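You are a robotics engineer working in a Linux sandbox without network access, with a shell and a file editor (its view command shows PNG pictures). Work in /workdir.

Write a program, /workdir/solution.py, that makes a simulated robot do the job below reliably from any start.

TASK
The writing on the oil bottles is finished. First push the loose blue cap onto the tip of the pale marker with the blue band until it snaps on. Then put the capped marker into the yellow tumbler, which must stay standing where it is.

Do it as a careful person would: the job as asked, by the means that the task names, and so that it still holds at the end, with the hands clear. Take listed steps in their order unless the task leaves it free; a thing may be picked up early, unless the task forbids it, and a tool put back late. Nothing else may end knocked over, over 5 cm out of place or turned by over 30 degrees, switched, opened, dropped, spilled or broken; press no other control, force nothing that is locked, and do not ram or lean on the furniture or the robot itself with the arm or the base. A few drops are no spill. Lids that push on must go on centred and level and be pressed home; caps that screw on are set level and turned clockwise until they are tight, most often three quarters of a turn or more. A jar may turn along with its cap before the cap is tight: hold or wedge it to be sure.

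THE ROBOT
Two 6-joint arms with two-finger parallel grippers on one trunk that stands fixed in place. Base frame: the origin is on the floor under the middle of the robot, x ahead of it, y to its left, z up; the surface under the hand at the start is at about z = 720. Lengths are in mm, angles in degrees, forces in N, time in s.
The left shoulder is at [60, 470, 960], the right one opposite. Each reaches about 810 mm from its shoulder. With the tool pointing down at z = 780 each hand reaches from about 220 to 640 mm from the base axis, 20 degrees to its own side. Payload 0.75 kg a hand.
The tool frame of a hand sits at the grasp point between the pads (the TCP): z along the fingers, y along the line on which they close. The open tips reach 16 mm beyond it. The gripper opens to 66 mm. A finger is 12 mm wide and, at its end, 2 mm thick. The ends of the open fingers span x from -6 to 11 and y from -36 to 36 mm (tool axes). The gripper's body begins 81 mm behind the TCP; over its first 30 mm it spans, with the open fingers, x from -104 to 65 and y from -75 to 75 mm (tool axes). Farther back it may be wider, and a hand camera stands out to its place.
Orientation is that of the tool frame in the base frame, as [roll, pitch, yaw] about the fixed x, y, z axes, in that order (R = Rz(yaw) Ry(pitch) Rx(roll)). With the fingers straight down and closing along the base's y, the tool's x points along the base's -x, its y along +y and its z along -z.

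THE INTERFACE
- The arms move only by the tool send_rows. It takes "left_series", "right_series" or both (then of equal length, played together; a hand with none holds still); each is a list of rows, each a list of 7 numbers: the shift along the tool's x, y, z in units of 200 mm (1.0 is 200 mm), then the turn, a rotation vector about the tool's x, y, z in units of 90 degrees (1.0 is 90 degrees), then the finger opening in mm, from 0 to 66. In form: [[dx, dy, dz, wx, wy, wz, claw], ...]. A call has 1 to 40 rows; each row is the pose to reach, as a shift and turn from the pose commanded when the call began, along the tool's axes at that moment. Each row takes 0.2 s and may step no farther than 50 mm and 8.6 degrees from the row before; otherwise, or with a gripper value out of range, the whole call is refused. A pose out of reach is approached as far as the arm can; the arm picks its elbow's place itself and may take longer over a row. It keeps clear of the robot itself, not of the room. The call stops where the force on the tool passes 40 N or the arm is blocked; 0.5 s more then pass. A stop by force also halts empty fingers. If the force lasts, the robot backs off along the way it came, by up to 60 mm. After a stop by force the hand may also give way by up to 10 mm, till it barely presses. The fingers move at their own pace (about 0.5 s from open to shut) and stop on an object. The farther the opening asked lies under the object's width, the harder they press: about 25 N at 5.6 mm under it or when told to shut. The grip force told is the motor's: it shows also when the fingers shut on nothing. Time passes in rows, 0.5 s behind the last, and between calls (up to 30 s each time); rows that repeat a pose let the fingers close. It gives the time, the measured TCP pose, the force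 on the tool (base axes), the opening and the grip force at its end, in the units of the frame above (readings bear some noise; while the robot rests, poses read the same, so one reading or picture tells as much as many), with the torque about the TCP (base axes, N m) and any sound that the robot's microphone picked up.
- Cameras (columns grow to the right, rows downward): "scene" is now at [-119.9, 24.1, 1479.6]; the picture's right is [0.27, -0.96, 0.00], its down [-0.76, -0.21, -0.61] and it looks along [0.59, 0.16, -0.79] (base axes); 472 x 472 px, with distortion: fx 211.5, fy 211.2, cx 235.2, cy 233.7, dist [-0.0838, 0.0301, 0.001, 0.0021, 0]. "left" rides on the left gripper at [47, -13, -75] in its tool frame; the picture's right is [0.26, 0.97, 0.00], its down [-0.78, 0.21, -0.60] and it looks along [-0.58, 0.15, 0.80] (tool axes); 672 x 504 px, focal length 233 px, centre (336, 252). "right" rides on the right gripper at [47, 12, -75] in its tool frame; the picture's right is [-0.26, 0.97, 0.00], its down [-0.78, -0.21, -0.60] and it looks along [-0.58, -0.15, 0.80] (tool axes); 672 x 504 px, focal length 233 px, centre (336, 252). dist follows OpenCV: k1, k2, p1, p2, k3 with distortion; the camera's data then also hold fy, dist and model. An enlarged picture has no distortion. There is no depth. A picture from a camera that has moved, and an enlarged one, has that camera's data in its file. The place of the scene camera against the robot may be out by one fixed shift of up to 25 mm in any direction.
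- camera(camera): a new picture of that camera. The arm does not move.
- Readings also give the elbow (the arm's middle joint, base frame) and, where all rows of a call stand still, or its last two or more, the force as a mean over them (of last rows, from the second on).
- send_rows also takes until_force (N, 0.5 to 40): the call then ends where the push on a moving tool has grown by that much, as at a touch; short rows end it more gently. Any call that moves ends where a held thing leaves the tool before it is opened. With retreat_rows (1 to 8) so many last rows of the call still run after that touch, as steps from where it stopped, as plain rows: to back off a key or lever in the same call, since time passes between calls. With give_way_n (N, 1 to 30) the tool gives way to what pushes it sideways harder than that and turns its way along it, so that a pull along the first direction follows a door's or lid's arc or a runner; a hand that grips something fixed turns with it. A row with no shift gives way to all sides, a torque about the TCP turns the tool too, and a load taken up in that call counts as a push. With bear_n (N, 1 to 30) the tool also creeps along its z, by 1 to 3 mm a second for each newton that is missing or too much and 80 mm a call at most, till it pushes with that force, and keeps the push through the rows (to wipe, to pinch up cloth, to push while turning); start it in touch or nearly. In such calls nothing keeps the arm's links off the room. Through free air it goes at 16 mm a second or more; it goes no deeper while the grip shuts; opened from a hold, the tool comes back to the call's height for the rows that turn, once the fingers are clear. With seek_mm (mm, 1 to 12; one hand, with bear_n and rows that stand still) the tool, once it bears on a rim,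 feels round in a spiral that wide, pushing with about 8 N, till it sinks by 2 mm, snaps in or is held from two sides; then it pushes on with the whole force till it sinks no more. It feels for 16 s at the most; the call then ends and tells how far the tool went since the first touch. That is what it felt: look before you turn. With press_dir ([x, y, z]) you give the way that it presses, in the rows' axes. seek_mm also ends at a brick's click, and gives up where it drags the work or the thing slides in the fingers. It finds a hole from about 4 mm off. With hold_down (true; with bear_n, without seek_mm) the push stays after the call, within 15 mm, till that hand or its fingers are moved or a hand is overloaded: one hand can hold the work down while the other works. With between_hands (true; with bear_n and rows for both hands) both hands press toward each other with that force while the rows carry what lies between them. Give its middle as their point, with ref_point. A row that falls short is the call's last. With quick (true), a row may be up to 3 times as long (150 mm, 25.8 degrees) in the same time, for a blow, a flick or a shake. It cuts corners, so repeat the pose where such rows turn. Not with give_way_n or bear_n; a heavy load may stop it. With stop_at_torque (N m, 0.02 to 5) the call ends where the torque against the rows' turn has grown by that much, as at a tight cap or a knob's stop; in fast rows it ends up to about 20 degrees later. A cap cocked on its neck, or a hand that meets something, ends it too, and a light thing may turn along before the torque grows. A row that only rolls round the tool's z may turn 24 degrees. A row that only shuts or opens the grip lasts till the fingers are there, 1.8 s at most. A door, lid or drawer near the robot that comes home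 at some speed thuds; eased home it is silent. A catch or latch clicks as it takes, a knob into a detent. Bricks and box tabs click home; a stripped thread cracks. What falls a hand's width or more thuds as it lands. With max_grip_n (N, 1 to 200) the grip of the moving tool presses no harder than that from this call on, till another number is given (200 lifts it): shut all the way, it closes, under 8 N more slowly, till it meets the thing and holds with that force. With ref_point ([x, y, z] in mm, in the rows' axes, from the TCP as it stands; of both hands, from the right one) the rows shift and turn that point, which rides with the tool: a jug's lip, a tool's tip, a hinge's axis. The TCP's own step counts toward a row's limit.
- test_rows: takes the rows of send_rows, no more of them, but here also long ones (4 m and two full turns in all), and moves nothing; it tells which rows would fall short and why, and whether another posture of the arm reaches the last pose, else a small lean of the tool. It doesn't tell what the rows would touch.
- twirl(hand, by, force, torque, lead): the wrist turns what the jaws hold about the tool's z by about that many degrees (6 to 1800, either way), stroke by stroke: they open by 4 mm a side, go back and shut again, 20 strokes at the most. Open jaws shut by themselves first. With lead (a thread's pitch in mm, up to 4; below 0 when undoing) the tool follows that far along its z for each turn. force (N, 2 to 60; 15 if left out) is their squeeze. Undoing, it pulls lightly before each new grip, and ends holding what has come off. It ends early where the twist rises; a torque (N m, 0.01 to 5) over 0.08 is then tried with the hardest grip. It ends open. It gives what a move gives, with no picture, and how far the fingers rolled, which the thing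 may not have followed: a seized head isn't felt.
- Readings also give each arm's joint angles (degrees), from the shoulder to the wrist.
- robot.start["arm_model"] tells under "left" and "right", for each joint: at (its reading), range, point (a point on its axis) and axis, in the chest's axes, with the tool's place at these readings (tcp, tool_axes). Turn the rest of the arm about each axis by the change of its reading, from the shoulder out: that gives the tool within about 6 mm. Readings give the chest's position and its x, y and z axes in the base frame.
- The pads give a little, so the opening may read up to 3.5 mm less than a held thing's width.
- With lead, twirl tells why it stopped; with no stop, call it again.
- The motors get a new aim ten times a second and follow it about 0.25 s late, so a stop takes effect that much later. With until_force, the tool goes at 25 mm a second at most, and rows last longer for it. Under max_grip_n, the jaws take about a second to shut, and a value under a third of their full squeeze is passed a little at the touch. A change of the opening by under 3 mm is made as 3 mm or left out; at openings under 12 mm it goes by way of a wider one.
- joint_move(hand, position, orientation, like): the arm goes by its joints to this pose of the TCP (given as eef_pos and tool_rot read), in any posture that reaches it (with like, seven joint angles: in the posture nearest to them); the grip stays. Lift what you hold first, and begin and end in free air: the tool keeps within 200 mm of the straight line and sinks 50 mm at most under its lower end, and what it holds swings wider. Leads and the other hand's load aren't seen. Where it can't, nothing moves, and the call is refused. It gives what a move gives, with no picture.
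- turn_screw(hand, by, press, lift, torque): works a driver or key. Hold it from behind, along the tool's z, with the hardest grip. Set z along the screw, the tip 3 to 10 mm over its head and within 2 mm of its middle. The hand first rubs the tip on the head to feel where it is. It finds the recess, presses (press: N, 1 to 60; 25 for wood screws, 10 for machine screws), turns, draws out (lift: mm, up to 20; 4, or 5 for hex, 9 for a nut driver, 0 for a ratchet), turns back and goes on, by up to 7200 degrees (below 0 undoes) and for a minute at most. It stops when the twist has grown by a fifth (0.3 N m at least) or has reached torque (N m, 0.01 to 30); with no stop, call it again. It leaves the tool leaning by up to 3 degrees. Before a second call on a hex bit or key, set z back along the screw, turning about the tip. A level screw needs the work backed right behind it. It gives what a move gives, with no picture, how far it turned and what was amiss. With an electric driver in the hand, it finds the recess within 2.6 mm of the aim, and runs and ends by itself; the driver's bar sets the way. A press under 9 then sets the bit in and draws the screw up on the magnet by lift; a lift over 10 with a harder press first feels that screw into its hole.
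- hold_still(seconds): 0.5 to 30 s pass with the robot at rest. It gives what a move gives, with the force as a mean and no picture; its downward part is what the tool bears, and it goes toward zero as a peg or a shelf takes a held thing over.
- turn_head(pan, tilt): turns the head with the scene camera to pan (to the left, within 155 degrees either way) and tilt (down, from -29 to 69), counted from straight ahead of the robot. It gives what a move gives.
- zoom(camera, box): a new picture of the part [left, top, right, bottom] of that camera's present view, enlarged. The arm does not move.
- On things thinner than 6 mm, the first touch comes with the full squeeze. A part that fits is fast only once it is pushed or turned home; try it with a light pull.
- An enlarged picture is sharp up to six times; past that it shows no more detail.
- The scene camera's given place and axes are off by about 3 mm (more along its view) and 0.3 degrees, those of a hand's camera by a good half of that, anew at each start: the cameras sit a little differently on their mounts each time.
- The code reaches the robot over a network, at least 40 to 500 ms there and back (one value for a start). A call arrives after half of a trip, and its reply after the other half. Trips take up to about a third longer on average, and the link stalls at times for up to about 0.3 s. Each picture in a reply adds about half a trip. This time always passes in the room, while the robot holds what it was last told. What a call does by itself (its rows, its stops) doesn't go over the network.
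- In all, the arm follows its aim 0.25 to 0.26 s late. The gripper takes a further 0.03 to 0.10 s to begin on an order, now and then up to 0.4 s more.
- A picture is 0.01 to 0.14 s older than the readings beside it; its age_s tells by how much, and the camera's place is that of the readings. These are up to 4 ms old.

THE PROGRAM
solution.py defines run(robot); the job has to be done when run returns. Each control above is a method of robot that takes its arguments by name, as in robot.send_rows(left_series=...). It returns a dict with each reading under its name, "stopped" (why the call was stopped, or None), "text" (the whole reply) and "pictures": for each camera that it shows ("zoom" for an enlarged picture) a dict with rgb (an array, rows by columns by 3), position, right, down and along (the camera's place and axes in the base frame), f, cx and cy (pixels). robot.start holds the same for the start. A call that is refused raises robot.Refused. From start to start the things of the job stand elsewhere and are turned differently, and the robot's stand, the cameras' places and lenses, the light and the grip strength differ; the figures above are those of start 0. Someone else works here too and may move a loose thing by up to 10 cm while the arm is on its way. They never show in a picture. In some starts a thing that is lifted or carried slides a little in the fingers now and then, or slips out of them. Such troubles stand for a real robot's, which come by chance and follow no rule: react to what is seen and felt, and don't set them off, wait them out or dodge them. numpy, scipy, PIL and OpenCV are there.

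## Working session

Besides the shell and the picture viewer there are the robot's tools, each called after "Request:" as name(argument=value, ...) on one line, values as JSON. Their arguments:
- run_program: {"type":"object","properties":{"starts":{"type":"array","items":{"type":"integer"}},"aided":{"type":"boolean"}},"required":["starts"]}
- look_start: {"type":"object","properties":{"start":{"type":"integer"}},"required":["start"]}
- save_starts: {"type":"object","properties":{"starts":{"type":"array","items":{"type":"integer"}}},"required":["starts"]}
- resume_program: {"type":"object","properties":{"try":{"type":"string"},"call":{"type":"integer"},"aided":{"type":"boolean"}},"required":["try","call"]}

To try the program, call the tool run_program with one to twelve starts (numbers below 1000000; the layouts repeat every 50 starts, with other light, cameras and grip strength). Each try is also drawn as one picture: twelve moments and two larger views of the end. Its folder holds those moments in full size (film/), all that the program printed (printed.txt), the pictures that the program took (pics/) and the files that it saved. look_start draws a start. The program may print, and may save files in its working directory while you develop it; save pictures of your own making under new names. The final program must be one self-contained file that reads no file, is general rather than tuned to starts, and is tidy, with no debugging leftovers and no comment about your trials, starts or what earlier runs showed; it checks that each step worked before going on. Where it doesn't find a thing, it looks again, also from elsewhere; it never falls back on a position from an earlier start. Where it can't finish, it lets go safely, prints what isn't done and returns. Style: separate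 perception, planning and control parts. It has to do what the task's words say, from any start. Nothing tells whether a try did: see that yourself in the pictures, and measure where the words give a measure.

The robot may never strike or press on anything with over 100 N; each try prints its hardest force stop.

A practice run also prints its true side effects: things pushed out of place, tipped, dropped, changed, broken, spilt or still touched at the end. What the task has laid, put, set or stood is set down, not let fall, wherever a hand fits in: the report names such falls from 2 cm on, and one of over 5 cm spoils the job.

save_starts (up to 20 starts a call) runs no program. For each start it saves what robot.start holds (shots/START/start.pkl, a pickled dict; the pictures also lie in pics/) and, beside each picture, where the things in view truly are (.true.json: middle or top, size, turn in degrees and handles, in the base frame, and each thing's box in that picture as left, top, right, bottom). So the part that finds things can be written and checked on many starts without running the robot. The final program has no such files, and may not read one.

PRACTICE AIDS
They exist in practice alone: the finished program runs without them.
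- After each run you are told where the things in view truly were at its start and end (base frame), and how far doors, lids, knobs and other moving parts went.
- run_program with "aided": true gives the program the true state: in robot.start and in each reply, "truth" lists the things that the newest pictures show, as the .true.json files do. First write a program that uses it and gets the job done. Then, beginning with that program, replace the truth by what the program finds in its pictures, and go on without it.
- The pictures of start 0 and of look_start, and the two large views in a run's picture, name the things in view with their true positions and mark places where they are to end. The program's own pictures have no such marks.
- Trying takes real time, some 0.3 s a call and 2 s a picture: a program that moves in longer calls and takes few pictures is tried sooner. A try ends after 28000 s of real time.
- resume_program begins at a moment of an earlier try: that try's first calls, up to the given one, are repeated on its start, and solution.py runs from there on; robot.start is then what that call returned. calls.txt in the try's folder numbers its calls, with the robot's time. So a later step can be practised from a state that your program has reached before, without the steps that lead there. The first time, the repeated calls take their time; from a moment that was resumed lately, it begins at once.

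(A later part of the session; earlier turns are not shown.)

Request:
run_program(starts=[35,85,108,106,111,61,20,29,31,39,53,135])

```text
start 35: the program ran to its end; ended at 173 s after 125 calls; force stops 0; side effects: none; picture: runs/027_start35/film.png
truly, at the start (base frame, mm): blue marker middle [352.0, 59.0, 729.0], turned -2.0 degrees; yellow tumbler middle [432.0, 119.0, 791.0], turned -166.0 degrees; blue marker cap middle [340.0, -121.0, 738.0], turned -90.0 degrees
truly, at the end (base frame, mm): blue marker middle [442.0, 117.0, 789.0], turned 74.0 degrees; yellow tumbler middle [432.0, 119.0, 791.0], turned -166.0 degrees; blue marker cap middle [457.0, 109.0, 843.0], turned -36.0 degrees; maroon rag middle [617.0, -371.0, 731.0], its own corners [[577.0, -232.0, 721.0], [501.0, -457.0, 727.0], [676.0, -468.0, 724.0], [711.0, -320.0, 725.0]], 63% lying open
truly, parts that move: near sanitiser bottle press disc turns from 0 (shut) to 22 (open) degrees: 14 at the start, 14 to 14 on the way, 14 at the end
Done: the capped marker stands in the tumbler. (fit 29)
SUM force ['27'] [' snap'] worst [(0.71, (28, 'watch')), (0.8, (21, 'confirm'))] ['blue 461.'] (fit 29)
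SUM near (30.8, 'left', ['pick']) (fit 29)

start 85: the program ran to its end; ended at 176 s after 109 calls; force stops 0; side effects: none; picture: runs/027_start85/film.png
truly, at the start (base frame, mm): blue marker middle [352.0, 59.0, 729.0], turned -2.0 degrees; yellow tumbler middle [432.0, 119.0, 791.0], turned -166.0 degrees; blue marker cap middle [340.0, -121.0, 738.0], turned -90.0 degrees
truly, at the end (base frame, mm): blue marker middle [441.0, 114.0, 789.0], turned 73.0 degrees; yellow tumbler middle [432.0, 119.0, 791.0], turned -166.0 degrees; blue marker cap middle [455.0, 105.0, 844.0], turned -27.0 degrees; maroon rag middle [617.0, -370.0, 731.0], its own corners [[577.0, -232.0, 721.0], [501.0, -457.0, 727.0], [676.0, -468.0, 724.0], [711.0, -320.0, 725.0]], 63% lying open
truly, parts that move: near sanitiser bottle press disc turns from 0 (shut) to 22 (open) degrees: 14 at the start, 14 to 14 on the way, 14 at the end
Done: the capped marker stands in the tumbler. (fit 29)
SUM force ['12'] [' snap'] worst [(0.68, (28, 'watch')), (0.83, (14, 'find_grip'))] ['blue 478.'] (fit 29)
SUM near (31.7, 'left', ['pick']) (fit 29)

start 108: the program ran to its end; ended at 308 s after 156 calls; force stops 1, the hardest at 43 N; side effects: none; picture: runs/027_start108/film.png
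truly, at the start (base frame, mm): blue marker middle [302.0, 109.0, 729.0], turned -2.0 degrees; yellow tumbler middle [389.0, 177.0, 791.0], turned 28.0 degrees; blue marker cap middle [290.0, -71.0, 738.0], turned -90.0 degrees
truly, at the end (base frame, mm): blue marker middle [402.0, 178.0, 789.0], turned 149.0 degrees; yellow tumbler middle [389.0, 177.0, 791.0], turned 28.0 degrees; blue marker cap middle [417.0, 177.0, 844.0], turned -162.0 degrees; maroon rag middle [567.0, -320.0, 731.0], its own corners [[527.0, -182.0, 721.0], [451.0, -407.0, 727.0], [626.0, -418.0, 724.0], [661.0, -270.0, 725.0]], 63% lying open; white cap middle [709.0, -440.0, 868.0], turned -107.0 degrees
truly, parts that move: near sanitiser bottle press disc turns from 0 (shut) to 22 (open) degrees: 14 at the start, 14 to 14 on the way, 14 at the end; first oil bottle press disc turns from 0 (shut) to 22 (open) degrees: 0 at the start, 0 to 0 on the way, 0 at the end
Trouble: there is no place to stand the marker (fit 13)
Trouble: the right hand was stopped: stopped in row 2 (right hand): the force on the tool passed its limit at 43 N (the readi (fit 29)
Done: the capped marker stands in the tumbler. (fit 43)
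SUM force ['36'] [' snap'] worst [(0.13, (12, 'find_grip')), (0.75, (42, 'watch'))] ['blue 453.'] (fit 43)
SUM near (30.4, 'left', ['pick']) (fit 43)

start 106: the program ran to its end; ended at 234 s after 142 calls; force stops 0; side effects: none; picture: runs/027_start106/film.png
truly, at the start (base frame, mm): blue marker middle [402.0, 59.0, 729.0], turned -2.0 degrees; yellow tumbler middle [499.0, 30.0, 791.0], turned -19.0 degrees; blue marker cap middle [390.0, -121.0, 738.0], turned -90.0 degrees
truly, at the end (base frame, mm): blue marker middle [487.0, 39.0, 789.0], turned 15.0 degrees; yellow tumbler middle [499.0, 30.0, 791.0], turned -19.0 degrees; blue marker cap middle [479.0, 50.0, 845.0], turned -58.0 degrees
truly, parts that move: near sanitiser bottle press disc turns from 0 (shut) to 22 (open) degrees: 14 at the start, 14 to 14 on the way, 14 at the end
Done: the capped marker stands in the tumbler. (fit 37)
SUM force ['24'] [' snap'] worst [(0.58, (36, 'watch')), (0.75, (34, 'find_grip'))] ['blue 430.'] (fit 37)
SUM near (15.8, 'left', ['put_down']) (fit 37)

start 111: the program ran to its end; ended at 193 s after 142 calls; force stops 0; side effects: none; picture: runs/027_start111/film.png
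truly, at the start (base frame, mm): blue marker middle [402.0, 59.0, 729.0], turned -2.0 degrees; yellow tumbler middle [487.0, 42.0, 791.0], turned 69.0 degrees; blue marker cap middle [390.0, -121.0, 738.0], turned -90.0 degrees
truly, at the end (base frame, mm): blue marker middle [476.0, 47.0, 789.0], turned 63.0 degrees; yellow tumbler middle [487.0, 42.0, 791.0], turned 69.0 degrees; blue marker cap middle [461.0, 52.0, 844.0], turned -35.0 degrees
truly, parts that move: near sanitiser bottle press disc turns from 0 (shut) to 22 (open) degrees: 14 at the start, 14 to 14 on the way, 14 at the end
Done: the capped marker stands in the tumbler. (fit 36)
SUM force ['27'] [' snap'] worst [(0.71, (35, 'watch')), (0.76, (32, 'confirm'))] ['blue 466.'] (fit 36)
SUM near (20.3, 'left', ['travel', 'bring']) (fit 36)

start 61: the program ran to its end; ended at 255 s after 161 calls; force stops 0; side effects: none; picture: runs/027_start61/film.png
truly, at the start (base frame, mm): blue marker middle [402.0, 59.0, 729.0], turned -2.0 degrees; yellow tumbler middle [487.0, 42.0, 791.0], turned 69.0 degrees; blue marker cap middle [390.0, -121.0, 738.0], turned -90.0 degrees
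truly, at the end (base frame, mm): blue marker middle [478.0, 49.0, 788.0], turned -81.0 degrees; yellow tumbler middle [487.0, 42.0, 791.0], turned 69.0 degrees; blue marker cap middle [467.0, 61.0, 843.0], turned -57.0 degrees; maroon rag middle [667.0, -371.0, 731.0], its own corners [[627.0, -232.0, 721.0], [551.0, -457.0, 727.0], [726.0, -468.0, 724.0], [761.0, -320.0, 725.0]], 63% lying open
truly, parts that move: near sanitiser bottle press disc turns from 0 (shut) to 22 (open) degrees: 14 at the start, 14 to 14 on the way, 14 at the end
Trouble: the left hand was stopped: stopped in row 7 (left hand): the held thing left the tool; the commanded pose is now the (fit 10)
Done: the capped marker stands in the tumbler. (fit 42)
SUM force ['21'] [' snap'] worst [(0.77, (41, 'watch')), (0.81, (20, 'confirm'))] ['blue 474.'] (fit 42)
SUM near (24.7, 'left', ['pick']) (fit 42)

start 20: the program ran to its end; ended at 310 s after 169 calls; force stops 0; side effects: none; picture: runs/027_start20/film.png
truly, at the start (base frame, mm): blue marker middle [402.0, 9.0, 729.0], turned -2.0 degrees; yellow tumbler middle [508.0, 64.0, 791.0], turned 145.0 degrees; blue marker cap middle [390.0, -171.0, 738.0], turned -90.0 degrees
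truly, at the end (base frame, mm): blue marker middle [510.0, 65.0, 789.0], turned 71.0 degrees; yellow tumbler middle [508.0, 64.0, 791.0], turned 145.0 degrees; blue marker cap middle [511.0, 64.0, 846.0], turned -35.0 degrees
truly, parts that move: near sanitiser bottle press disc turns from 0 (shut) to 22 (open) degrees: 14 at the start, 14 to 14 on the way, 14 at the end
Done: the capped marker stands in the tumbler. (fit 43)
SUM force ['30'] [' snap'] worst [(0.47, (16, 'confirm')), (0.65, (42, 'watch'))] ['blue 570.'] (fit 43)
SUM near (36.7, 'right', ['pick', 'fetch']) (fit 43)

start 29: the program ran to its end; ended at 177 s after 128 calls; force stops 0; side effects: none; picture: runs/027_start29/film.png
truly, at the start (base frame, mm): blue marker middle [402.0, 59.0, 729.0], turned -2.0 degrees; yellow tumbler middle [497.0, 14.0, 791.0], turned 72.0 degrees; blue marker cap middle [390.0, -121.0, 738.0], turned -90.0 degrees
truly, at the end (base frame, mm): blue marker middle [489.0, 23.0, 789.0], turned 11.0 degrees; yellow tumbler middle [497.0, 14.0, 791.0], turned 72.0 degrees; blue marker cap middle [480.0, 35.0, 844.0], turned -61.0 degrees; maroon rag middle [667.0, -370.0, 731.0], its own corners [[627.0, -232.0, 721.0], [551.0, -457.0, 727.0], [726.0, -468.0, 724.0], [761.0, -320.0, 725.0]], 63% lying open
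truly, parts that move: near sanitiser bottle press disc turns from 0 (shut) to 22 (open) degrees: 14 at the start, 14 to 14 on the way, 14 at the end
Done: the capped marker stands in the tumbler. (fit 36)
SUM force ['18'] [' snap'] worst [(0.78, (35, 'watch')), (0.85, (23, 'watch'))] ['blue 451.'] (fit 36)
SUM near (12.2, 'left', ['put_down']) (fit 36)

start 31: the program ran to its end; ended at 214 s after 147 calls; force stops 0; side effects: none; picture: runs/027_start31/film.png
truly, at the start (base frame, mm): blue marker middle [352.0, 59.0, 729.0], turned -2.0 degrees; yellow tumbler middle [464.0, 54.0, 791.0], turned 54.0 degrees; blue marker cap middle [340.0, -121.0, 738.0], turned -90.0 degrees
truly, at the end (base frame, mm): blue marker middle [460.0, 54.0, 789.0], turned 53.0 degrees; yellow tumbler middle [464.0, 54.0, 791.0], turned 54.0 degrees; blue marker cap middle [460.0, 55.0, 846.0], turned 141.0 degrees; maroon rag middle [617.0, -371.0, 731.0], its own corners [[577.0, -232.0, 721.0], [501.0, -457.0, 727.0], [676.0, -468.0, 724.0], [711.0, -320.0, 725.0]], 63% lying open
truly, parts that move: near sanitiser bottle press disc turns from 0 (shut) to 22 (open) degrees: 14 at the start, 14 to 14 on the way, 14 at the end; first oil bottle press disc turns from 0 (shut) to 22 (open) degrees: 0 at the start, 0 to 0 on the way, 0 at the end
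Done: the capped marker stands in the tumbler. (fit 36)
SUM force ['27'] [' snap'] worst [(0.63, (35, 'watch')), (0.79, (5, 'sight'))] ['blue 495.'] (fit 36)
SUM near (28.4, 'left', ['pick', 'fetch']) (fit 36)

start 39: the program ran to its end; ended at 169 s after 115 calls; force stops 0; side effects: none; picture: runs/027_start39/film.png
truly, at the start (base frame, mm): blue marker middle [402.0, 59.0, 729.0], turned -2.0 degrees; yellow tumbler middle [445.0, 232.0, 791.0], turned -8.0 degrees; blue marker cap middle [390.0, -121.0, 738.0], turned -90.0 degrees
truly, at the end (base frame, mm): blue marker middle [456.0, 235.0, 789.0], turned 117.0 degrees; yellow tumbler middle [445.0, 232.0, 791.0], turned -8.0 degrees; blue marker cap middle [469.0, 244.0, 844.0], turned 21.0 degrees
truly, parts that move: near sanitiser bottle press disc turns from 0 (shut) to 22 (open) degrees: 14 at the start, 14 to 14 on the way, 14 at the end
Done: the capped marker stands in the tumbler. (fit 29)
SUM force ['15'] [' snap'] worst [(0.78, (28, 'watch')), (0.8, (12, 'find_grip'))] ['blue 430.'] (fit 29)
SUM near (36.7, 'left', ['put_down']) (fit 29)

start 53: the program ran to its end; ended at 160 s after 114 calls; force stops 0; side effects: none; picture: runs/027_start53/film.png
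truly, at the start (base frame, mm): blue marker middle [352.0, 109.0, 729.0], turned -2.0 degrees; yellow tumbler middle [362.0, 287.0, 791.0], turned 1.0 degrees; blue marker cap middle [340.0, -71.0, 738.0], turned -90.0 degrees
truly, at the end (base frame, mm): blue marker middle [371.0, 288.0, 788.0], turned 102.0 degrees; yellow tumbler middle [362.0, 287.0, 791.0], turned 1.0 degrees; blue marker cap middle [389.0, 287.0, 843.0], turned 4.0 degrees; maroon rag middle [617.0, -320.0, 731.0], its own corners [[577.0, -182.0, 721.0], [501.0, -407.0, 727.0], [676.0, -418.0, 724.0], [711.0, -270.0, 725.0]], 63% lying open
truly, parts that move: near sanitiser bottle press disc turns from 0 (shut) to 22 (open) degrees: 14 at the start, 14 to 14 on the way, 14 at the end
Done: the capped marker stands in the tumbler. (fit 29)
SUM force ['18'] [' snap'] worst [(0.73, (28, 'watch')), (0.82, (15, 'watch'))] ['blue 455.'] (fit 29)
SUM near (32.9, 'left', ['put_down']) (fit 29)

start 135: the program ran to its end; ended at 180 s after 139 calls; force stops 0; side effects: none; picture: runs/027_start135/film.png
truly, at the start (base frame, mm): blue marker middle [352.0, 59.0, 729.0], turned -2.0 degrees; yellow tumbler middle [432.0, 119.0, 791.0], turned -166.0 degrees; blue marker cap middle [340.0, -121.0, 738.0], turned -90.0 degrees
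truly, at the end (base frame, mm): blue marker middle [442.0, 115.0, 789.0], turned 130.0 degrees; yellow tumbler middle [432.0, 119.0, 791.0], turned -166.0 degrees; blue marker cap middle [457.0, 108.0, 844.0], turned 2.0 degrees; maroon rag middle [617.0, -370.0, 731.0], its own corners [[577.0, -232.0, 721.0], [501.0, -457.0, 727.0], [676.0, -468.0, 724.0], [711.0, -320.0, 725.0]], 63% lying open
truly, parts that move: near sanitiser bottle press disc turns from 0 (shut) to 22 (open) degrees: 14 at the start, 14 to 14 on the way, 14 at the end
Trouble: the left hand was stopped: stopped in row 7 (left hand): the held thing left the tool; the commanded pose is now the (fit 11)
Done: the capped marker stands in the tumbler. (fit 36)
SUM force ['18'] [' thud', ' snap'] worst [(0.74, (35, 'watch')), (0.79, (21, 'find_grip'))] ['blue 460.'] (fit 36)
SUM near (24.1, 'left', ['travel', 'pick']) (fit 36)
```

```bash
cd /workdir && cut -c1-210 runs/027_start108/debug.txt
```

```text
  search tumbler [477.3 199.7 732. ] [(1.58, array([0., 0., 1.]))]
  search marker [324.4 157.2 732. ] [(1.77, array([0., 1., 0.])), (1.77, array([0., 1., 0.])), (1.77, array([0., 1., 0.]))]
  search loosely capped marker [324.4 157.2 732. ] []
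  search cap [316.3 -71.5 732. ] [(1.91, array([ 0., -0., -1.])), (1.33, array([-1. ,  0.2,  0. ])), (1.33, array([-1. ,  0.2,  0. ]))]
survey {'tumbler': (array([412.7, 179.2, 790.7]), array([0., 0., 1.])), 'marker': (array([324.6, 110.2, 729. ]), array([0., 1., 0.])), 'cap': (array([312.9, -69.9, 738. ]), array([ 0., -0., -1.]))}
  fit 1 gauge ['tumbler', 'marker', 'cap'] agree [[177, 93, 0], [93, 119, 0], [0, 31, 84]] differ [[23, 7, 0], [12, 8, 0], [0, 0, 2]]
pick right cap [311.8 -69.7 738. ] [ 0. -0. -1.] tool z [-0.  0. -1.]
NEAR (211.0, 'right', ['travel', 'pick']) [ 57.7  25.3  80.2  -0.1  74.2 147.7]
  fit 2 confirm ['tumbler'] agree [[178]] differ [[22]]
  fit 3 confirm ['cap'] agree [[83]] differ [[3]]
  fit 4 sight ['cap'] agree [[112]] differ [[2]]
  offsets right [-1.   0.3  0.2 -0.4 -0.1  0.3 12.4 -1.8 -0.9]
NEAR (159.3, 'right', ['travel', 'pick']) [ 60.3  36.   90.3   0.5  53.5 149.1]
  fit 5 sight ['cap'] agree [[119]] differ [[5]]
  offsets right [-1.2  0.   0.1  0.   0.3  0.6 16.1  0.1  0.5]
NEAR (159.1, 'right', ['pick']) [ 60.8  39.5  91.2  -0.5  48.9 149. ]
NEAR (158.1, 'right', ['pick']) [ 60.8  40.   91.    0.1  48.3 148.8]
  fit 6 find_grip ['cap'] agree [[95]] differ [[7]]
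  grip right [ 0.  -0.3  0.8 -0.8  0.9  0.1] [-0.4  0.3 -0.6] [-1.2 -0.8 57.3] 18.5
pick left marker [323.4 110.  729. ] [0. 1. 0.] tool z [ 0.   0.2 -1. ]
NEAR (113.9, 'left', ['travel', 'pick']) [-54.9  24.   86.3   0.   69.9  36.3]
  fit 7 confirm ['tumbler'] agree [[127]] differ [[23]]
  fit 8 confirm ['marker'] agree [[120]] differ [[8]]
  fit 9 sight ['marker'] agree [[122]] differ [[18]]
  offsets left [ 0.4 -0.1 -0.2  5.2  0.1  0.9  5.9  1.6  0.6]
NEAR (35.3, 'left', ['travel', 'pick']) [-59.6  44.5  79.9   2.8  67.4  27.6]
  fit 10 sight ['marker'] agree [[166]] differ [[25]]
  offsets left [ 0.4 -0.  -0.3  5.6  1.3  0.9 10.5 -5.5  0.5]
NEAR (34.7, 'left', ['pick']) [-59.3  46.2  84.2   2.8  61.   26.5]
NEAR (34.4, 'left', ['pick', 'fetch']) [-59.3  46.2  84.2   2.9  60.8  26.6]
  fit 11 find_grip ['marker'] agree [[183]] differ [[3]]
  grip left [ 2.2  0.8  1.1  0.5 -2.1 -0.1] [-49.5   0.8  -4.8] [55.1 -0.5 15.9] 16.3
  fit 12 find_grip ['marker'] agree [[17]] differ [[110]]
  fit 13 find_grip ['marker'] agree [[115]] differ [[11]]
  grip left [ 17.1  -0.8   3.2  -0.4 -20.4   0.1] [-41.7  -0.1 -20.4] [46.1 -0.  34. ] 16.3
Trouble: there is no place to stand the marker
  fit 14 find_grip ['cap'] agree [[93]] differ [[5]]
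  grip right [ 0.1  0.   0.1  0.   0.  -0.1] [-0.5  0.2 -0.5] [-1.2 -0.7 57.3] 18.5
  fit 15 confirm ['tumbler'] agree [[68]] differ [[11]]
survey {'tumbler': (array([411. , 178.9, 790.7]), array([0., 0., 1.]))}
  fit 16 find_grip ['marker'] agree [[182]] differ [[2]]
  grip left [-6.7  0.4  1.9  0.   2.5 -0. ] [-44.2   0.3 -13.9] [47.5 -0.1 32. ] 16.3
  fit 17 find_grip ['marker'] agree [[189]] differ [[3]]
  grip left [-0.1 -0.  -0.  -0.   0.1  0.1] [-44.2   0.3 -13.8] [47.5 -0.1 32. ] 16.3
  fit 18 watch ['marker'] agree [[0], [187]] differ [[0], [4]]
  rear [516.2  21.6 756.5] [57.3  0.1  0.3]
put left marker [452.6  20.1 729. ] [1. 0. 0.]
pick left marker [452.6  20.1 729. ] [1. 0. 0.] tool z [ 0.2  0.  -1. ]
  fit 19 confirm ['tumbler'] agree [[174]] differ [[26]]
  fit 20 confirm ['marker'] agree [[59]] differ [[9]]
  fit 21 sight ['marker', 'tumbler'] agree [[128, 23], [96, 72]] differ [[5, 5], [0, 10]]
  offsets left [  0.9   0.1  -0.3   3.1   2.2   2.5  20.  -10.3   2. ]
NEAR (30.6, 'left', ['travel', 'pick']) [-55.1  52.   65.2  11.1  53.5 115.6]
  fit 22 sight ['marker'] agree [[176]] differ [[6]]
  offsets left [  0.6   0.2  -0.3   3.4   2.2   2.3  19.4 -11.2   1.8]
NEAR (30.4, 'left', ['pick']) [-54.6  50.9  65.1  10.2  54.6 116.3]
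  fit 23 find_grip ['marker'] agree [[172]] differ [[4]]
  grip left [ 1.4  0.1  2.7 -0.3 -1.4 -0. ] [-59.1   0.1  -7. ] [55.2  0.3 15.5] 16.1
  fit 24 find_grip ['marker'] agree [[121]] differ [[27]]
  grip left [-1.1  1.3  2.8  0.7 -0.3 -0. ] [-56.7   1.3  -5.2] [55.1 -0.4 15.8] 16.3
  fit 25 watch ['marker'] agree [[90], [120]] differ [[10], [26]]
  rear [300.9 -61.9 731.6] [ -1.1   9.6 -56.5]
  fit 26 find_grip ['cap'] agree [[85]] differ [[14]]
  grip right [-0.6 -0.2  0.8 -0.   0.2  0.2] [0.1 0.5 0.2] [-1.4 -0.7 57.3] 18.5
  fit 27 watch ['marker', 'cap'] agree [[92, 86], [110, 77], [74, 86]] differ [[9, 0], [28, 21], [10, 11]]
  mouth [  0.6   0.3 -31.4] tilt [-2.  -0.3]
  rear [312.8 -69.4 720.1] [  0.3   7.7 -56.8]
  fit 28 watch ['marker', 'cap'] agree [[80, 83], [116, 99], [46, 93]] differ [[9, 0], [19, 10], [16, 11]]
  mouth [-1.9  0.2 -9.4] tilt [-0.6  0.7]
  rear [312.7 -69.5 720.4] [  0.2   7.6 -56.8]
  fit 29 watch ['loosely capped marker'] agree [[132], [197], [140]] differ [[5], [43], [23]]
  rear [312.  -69.2 722.3] [ -0.2   8.1 -56.7]
   F 6 [-0.1  0.2  0.5 -0.  -0.  -0.1] [0.0, 0.4, 2.4]
   F 9 [-0.2  0.8  0.7 -0.1 -0.1 -0.1] [3.9, 6.3, 8.5]
   F 12 [ 0.2  1.8  1.4 -0.3 -0.  -0.1] [-2.6, -3.5, 6.9]
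   F 15 [ 0.1  1.8  1.7 -0.3 -0.1  0. ] [5.4, 6.6, 15.4]
   F 18 [ 0.8  2.8  2.4 -0.4  0.   0.1] [5.1, 6.2, 17.3]
   F 21 [ 1.   3.   2.6 -0.4  0.   0.1] [0.9, -2.4, 19.6]
   F 24 [ 1.2  3.2  2.6 -0.5  0.1  0.4] [2.9, 0.4, 23.5]
   F 27 [ 1.   3.3  2.8 -0.5  0.   0.2] [8.2, 7.8, 32.0]
   F 30 [ 1.1  4.1  2.7 -0.6  0.   0.2] [-0.5, -4.2, 27.8]
   F 33 [ 1.1  4.3  2.7 -0.7  0.   0.2] [6.1, 4.8, 37.0]
   F 36 [ 1.1  4.3  2.8 -0.7  0.   0.2] [1.7, -1.1, 35.6]
   >> 107 send_rows stopped in row 2 (right hand): the force on the tool passed its limit at 43 N (the readings are from after the stop); the commanded pose is now the measured one ['heard: snap']
Trouble: the right hand was stopped: stopped in row 2 (right hand): the force on the tool passed its limit at 43 N (the readings are from after the stop); the commanded pose is now the measured one
  fit 30 confirm ['tumbler'] agree [[118]] differ [[4]]
survey {'tumbler': (array([410.9, 178.9, 790.7]), array([0., 0., 1.]))}
  fit 31 find_grip ['capped marker'] agree [[196]] differ [[9]]
  grip left [ 2.2  1.6  5.3  0.9 -1.2 -1.6] [-51.1   0.   -7.5] [54.7  0.1 17.1] 16.3
  fit 32 find_grip ['capped marker'] agree [[199]] differ [[7]]
  grip left [ 0.1  0.1 -0.   0.  -0.1  1.9] [-51.   -0.   -7.6] [54.7  0.1 17.2] 16.3
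  fit 33 watch ['capped marker'] agree [[100], [199]] differ [[14], [8]]
  rear [446.2 -70.7 752.6] [ -0.2   0.4 -57.3]
put left capped marker [446.8 -69.7 790.1] [ 0.  0. -1.]
pick left capped marker [446.8 -69.7 790.1] [ 0.  0. -1.] tool z [ 0.5 -0.2 -0.9]
  fit 34 confirm ['tumbler'] agree [[176]] differ [[24]]
  fit 35 confirm ['capped marker'] agree [[125]] differ [[2]]
  fit 36 sight ['capped marker'] agree [[141]] differ [[12]]
  offsets left [ -0.3   0.2   0.4   4.4   2.3   0.2  22.6 -12.1   4.5]
  fit 37 sight ['capped marker'] agree [[224]] differ [[19]]
  offsets left [ -0.4   0.3   0.4   4.5   2.3   0.2  22.8 -12.7   4.6]
  fit 38 find_grip ['capped marker'] agree [[205]] differ [[17]]
  grip left [ 0.2  0.6  0.8  1.5  0.4 -0.1] [2.4 0.5 6.6] [28.6 -1.5 49.6] 19.4
  fit 39 confirm ['tumbler'] agree [[154]] differ [[24]]
  fit 40 find_grip ['capped marker'] agree [[198]] differ [[15]]
  grip left [-0.   0.1  0.1 -0.1  0.   2.3] [2.4 0.6 6.7] [28.6 -1.4 49.6] 19.4
  fit 41 watch ['capped marker', 'tumbler'] agree [[91, 179], [198, 95]] differ [[2, 12], [16, 0]]
  rear [409.1 179.4 891.9] [ -7.8  -0.2 -56.8]
  fit 42 watch ['capped marker', 'tumbler'] agree [[65, 161], [168, 132]] differ [[34, 20], [45, 0]]
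  rear [407.7 181.5 795.4] [ -7.6  -0.3 -56.8]
blue 453.504561555023
  fit 43 confirm ['tumbler'] agree [[176]] differ [[24]]
Done: the capped marker stands in the tumbler.
SUM force ['36'] [' snap'] worst [(0.13, (12, 'find_grip')), (0.75, (42, 'watch'))] ['blue 453.']
SUM near (30.4, 'left', ['pick'])
```

```bash
cd /workdir && for s in 20 29 106; do echo == $s; grep -E "^(pick|put|NEAR|Trouble|survey|  rear|  grip)" runs/027_start$s/debug.txt | cut -c1-200; done
```

```text
== 20
survey {'tumbler': (array([525.4,  46.4, 790.7]), array([ 0., -0.,  1.])), 'marker': (array([417.5,  -9.4, 729. ]), array([ 0.,  1., -0.])), 'cap': (array([ 405.4, -190.1,  738. ]), array([-0., -0., -
pick right cap [ 402.1 -188.8  738. ] [-0. -0. -1.] tool z [ 0. -0. -1.]
NEAR (190.5, 'right', ['travel', 'pick']) [ 39.6  20.3  88.7   0.1  71.  -40.4]
NEAR (109.6, 'right', ['travel', 'pick']) [ 42.1  32.8  96.4   1.4  50.6 -38.6]
NEAR (104.8, 'right', ['pick']) [ 41.9  36.3  96.8   1.2  46.7 -38.8]
NEAR (103.2, 'right', ['pick']) [ 41.8  36.2  96.3   1.7  47.  -39.1]
  grip right [ 0.8 -0.   0.2 -0.1 -0.4  1.4] [ 1.6 -0.1 -2.3] [-0.4  0.1 57.3] 19.0
  grip right [-0.1 -0.   0.1 -0.   0.1  1.6] [ 1.5 -0.2 -2.2] [-0.4  0.1 57.3] 19.0
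NEAR (100.0, 'right', ['put_down']) [ 42.1  36.   96.2   0.7  47.7 -33.4]
put right cap [ 402.1 -188.8  738. ] [ 0.  0. -1.]
pick right marker [414.3  -9.  729. ] [ 0.  1. -0.] tool z [ 0.   0.3 -0.9]
NEAR (41.9, 'right', ['travel', 'pick']) [ 48.9  48.   74.2  20.   43.1 127.9]
NEAR (37.6, 'right', ['pick']) [ 49.3  52.1  71.4  20.6  41.9 127.8]
NEAR (37.3, 'right', ['pick']) [ 49.6  52.4  71.3  20.   41.6 128.1]
NEAR (36.7, 'right', ['pick', 'fetch']) [ 49.6  52.4  71.3  20.2  41.5 127.8]
  grip right [ 0.9 -0.9  1.3 -0.4 -0.1  0.1] [-54.1  -0.9 -10.2] [53.8  0.4 19.7] 16.4
  grip right [ 3.7 -0.2  1.  -0.2 -4.5 -0. ] [-51.9  -1.  -13.4] [52.1  0.6 23.9] 16.3
put right marker [369.3  -9.  729. ] [0.9 0.5 0. ]
pick left marker [369.3  -9.  729. ] [0.9 0.5 0. ] tool z [ 0.2 -0.  -1. ]
  grip left [ 0.   1.  -0.1  0.3 -0.2 -0.2] [-62.4   1.    3.7] [56.7 -0.3  8.2] 16.4
pick right cap [ 402.1 -188.8  738. ] [ 0.  0. -1.] tool z [ 0.   0.3 -1. ]
  grip right [-1.1  0.2  1.   0.2 -0.3 -0.4] [ 3.5 -0.3  0.7] [-14.5   0.2  55.4] 18.6
  grip left [ 1.  -0.2  1.2 -0.5 -1.8 -0. ] [-61.1   0.8   2.8] [56.4 -0.1 10. ] 16.4
  rear [ 364.  -100.3  742.3] [ -5.3   4.4 -56.9]
  grip right [-0.   0.   1.5 -0.  -0.4  0.8] [ 3.1 -0.3  2.2] [-14.2   0.2  55.5] 18.6
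  rear [367.3 -98.2 720.4] [ -6.5   6.9 -56.5]
  rear [367.1 -98.2 720.2] [ -6.6   6.9 -56.5]
  rear [366.8 -98.1 721.5] [ -6.1   7.1 -56.5]
  grip left [ 0.2  1.4 -0.   1.2 -0.1 -1. ] [-61.7  -0.1   6. ] [56.8  0.7  7.3] 16.4
  rear [366.7 -95.4 752.7] [  0.8   1.2 -57.3]
put left capped marker [363.2 -98.9 790.1] [ 0.  0. -1.]
pick left capped marker [363.2 -98.9 790.1] [ 0.  0. -1.] tool z [ 0.4 -0.3 -0.9]
  grip left [-0.8 -1.   0.9 -2.  -0.1 -1.3] [2.  1.  4.9] [28.3 -2.  49.8] 18.8
  grip left [ 0.  -0.   0.  -0.1 -0.  -0. ] [2.  1.  4.9] [28.3 -2.1 49.8] 18.8
  rear [523.5  50.2 892.5] [ -0.1  -0.2 -57.3]
  rear [525.2  47.2 791.9] [  0.    0.2 -57.3]
== 29
survey {'tumbler': (array([489.2,  18. , 790.7]), array([0., 0., 1.])), 'marker': (array([392.9,  62.7, 729. ]), array([0., 1., 0.])), 'cap': (array([ 381. , -117.2,  738. ]), array([-0., -0., -1.]))}
pick right cap [ 378.7 -116.8  738. ] [ 0. -0. -1.] tool z [ 0.  0. -1.]
NEAR (148.8, 'right', ['travel', 'pick']) [ 47.9  26.1  79.6   0.2  74.4 137.9]
NEAR (67.4, 'right', ['travel', 'pick']) [ 45.8  38.1  86.1   4.3  55.3 136.2]
  grip right [ 1.   0.   0.9 -1.2  0.1  0.2] [-0.4 -0.  -0.8] [-0.2 -1.2 57.3] 18.4
pick left marker [390.8  62.5 729. ] [0. 1. 0.] tool z [-0.  -0.3 -0.9]
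NEAR (33.1, 'left', ['travel', 'pick']) [ -43.    39.7   93.   -23.2   36.9 -110.5]
NEAR (25.9, 'left', ['pick']) [ -43.2   45.4   87.3  -24.5   37.7 -109.6]
NEAR (25.7, 'left', ['pick']) [ -43.3   45.6   87.2  -24.3   37.6 -109.9]
NEAR (25.0, 'left', ['pick', 'fetch']) [ -43.5   45.5   87.2  -24.2   37.4 -110. ]
  grip left [ 1.7 -0.3 -0.6  0.  -0.3  0. ] [75.1  0.3 39.1] [-53.9   0.  -19.4] 16.2
  grip left [-0.1 -0.  -0.1  0.   0.1 -0.1] [75.2  0.4 39.3] [-53.9   0.  -19.5] 16.2
  rear [344.3 126.1 759. ] [ 0.1 57.3  0.3]
put left marker [345.8  62.5 729. ] [0. 1. 0.]
pick left marker [345.8  62.5 729. ] [0. 1. 0.] tool z [ 0.1  0.1 -1. ]
  grip left [ 0.6  0.2  4.5 -0.4 -0.9 -0.2] [-56.6   0.2   6. ] [56.6  0.3  8.8] 16.0
  grip left [-0.5  1.   0.1  0.5  0.1 -0.2] [-56.6   1.1   6.6] [56.6 -0.2  8.6] 16.0
  rear [332.2 -21.9 735. ] [ -5.2   7.9 -56.5]
  grip right [ 0.1  0.1  0.2  0.3 -0.1 -0.7] [-0.5 -0.1 -0.6] [-0.1 -0.8 57.3] 18.4
  rear [341.5 -29.4 720.5] [ -5.9   6.2 -56.7]
  rear [341.7 -29.3 720.4] [ -5.8   6.3 -56.7]
  rear [341.3 -29.3 721.7] [ -6.1   6.3 -56.6]
  grip left [-0.3  0.5  0.   0.4  0.3 -6.3] [-56.9   0.    7.4] [56.8  0.3  7.4] 16.0
  rear [338.7 -27.8 751.4] [  0.3   0.6 -57.3]
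NEAR (13.0, 'left', ['put_down']) [ -41.    57.8   86.8 -108.2   71.5  148.4]
NEAR (12.2, 'left', ['put_down']) [ -41.    58.    86.4 -108.4   72.   148.4]
put left capped marker [339.8 -27.1 790.1] [ 0.  0. -1.]
pick left capped marker [339.8 -27.1 790.1] [ 0.  0. -1.] tool z [ 0.3 -0.1 -0.9]
  grip left [-2.7  0.   0.9 -0.  -0.1 -1.9] [4.2 0.5 5.5] [19.5  0.  53.9] 19.1
  grip left [-0.   0.   0.   0.  -0.   1.9] [4.2 0.4 5.5] [19.5  0.  53.9] 19.1
  rear [491.3  13.9 892.4] [  4.4  -6.7 -56.7]
  rear [489.1   9.1 789.3] [  3.5  -6.8 -56.8]
== 106
survey {'tumbler': (array([502.4,  51.9, 790.7]), array([0., 0., 1.])), 'marker': (array([402.7,  80.8, 729. ]), array([0., 1., 0.])), 'cap': (array([ 390.4, -100.2,  738. ]), array([-0., -0., -1.]))}
pick right cap [385.4 -99.4 738. ] [-0. -0. -1.] tool z [ 0. -0. -1.]
NEAR (155.6, 'right', ['travel', 'pick']) [ 48.6  29.8  73.2  -0.1  76.9 138.5]
NEAR (81.1, 'right', ['travel', 'pick']) [ 48.   39.4  84.3  -2.4  56.1 137.8]
  grip right [ 2.  -1.8  0.9 -0.6  0.9  1. ] [-0.   1.8 -0.9] [-0.8 -0.6 57.3] 18.6
pick left marker [397.5  79.9 729. ] [0. 1. 0.] tool z [-0.  -0.3 -0.9]
NEAR (35.5, 'left', ['travel', 'pick']) [ -39.1   37.    97.3  -27.8   34.5 -106.1]
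NEAR (32.0, 'left', ['pick']) [ -41.1   42.4   93.6  -27.3   34.2 -106.9]
NEAR (30.5, 'left', ['pick']) [ -41.2   43.    93.2  -27.6   33.7 -106.8]
NEAR (29.8, 'left', ['pick', 'fetch']) [ -41.3   43.    93.2  -27.8   33.8 -106.3]
  grip left [-2.1 -0.4  0.3  0.8  1.8  0.4] [92.4  0.4 48. ] [-53.1   0.8 -21.6] 16.3
  grip left [-5.7 -1.5  0.7 -0.7  2.3  0.1] [89.6  2.  52.9] [-52.2   0.1 -23.7] 16.3
  grip left [-0.1 -0.6  0.  -0.3  0.   0. ] [89.5  2.6 53. ] [-52.2  -0.2 -23.7] 16.3
  rear [353.9 143.7 759.9] [-1.4 57.3 -1.7]
put left marker [352.5  79.9 729. ] [0. 1. 0.]
pick left marker [352.5  79.9 729. ] [0. 1. 0.] tool z [ 0.1  0.1 -1. ]
  grip left [ 1.5  1.  -0.3 -0.4 -0.3 -0.3] [-62.8   1.2   1. ] [56.7  0.4  8.5] 16.3
  grip left [-0.8  1.7  0.1  0.9  0.3 -0.1] [-62.8   2.8   2.1] [56.7 -0.5  8.1] 16.3
  rear [336.3  -8.5 739.8] [ -5.8   6.3 -56.7]
  grip right [ 0.1  0.2  0.4  0.2 -0.1 -0.5] [-0.2  1.7 -0.5] [-0.8 -0.4 57.3] 18.6
  rear [343.8 -10.6 720.3] [ -6.2   6.9 -56.5]
  rear [343.6 -10.7 720.4] [ -6.2   6.9 -56.5]
  rear [343.1 -11.4 721.8] [ -5.9   6.9 -56.6]
NEAR (25.7, 'left', ['travel', 'bring']) [ -43.9   52.    98.9 -121.9   66.2  156. ]
  grip left [ 0.1  0.9  0.   0.6  0.1 -4.8] [-63.3   1.4   4.3] [57.   0.2  5.6] 16.3
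  rear [341.2  -7.7 748.1] [ -0.1   1.  -57.3]
NEAR (15.9, 'left', ['put_down']) [ -42.3   57.7   91.9 -114.7   69.7  153.2]
NEAR (15.8, 'left', ['put_down']) [ -42.3   58.9   91.2 -115.4   70.   154. ]
NEAR (15.8, 'left', ['put_down']) [ -42.3   58.8   91.2 -115.4   69.8  154. ]
put left capped marker [346.4  -9.7 790.1] [ 0.  0. -1.]
pick left capped marker [346.4  -9.7 790.1] [ 0.  0. -1.] tool z [ 0.3 -0.1 -0.9]
  grip left [ 1.7 -1.9 -0.8  0.1 -0.3 -1.3] [-3.2  1.6  2.2] [19.2  0.1 54. ] 19.0
  grip left [-0.   0.  -0.   0.   0.1 -0.3] [-3.1  1.5  2.2] [19.1  0.1 54. ] 19.0
  rear [496.4  48.8 888.8] [  3.8  -6.8 -56.8]
  rear [493.   42.6 789.6] [  3.5  -7.3 -56.7]
```

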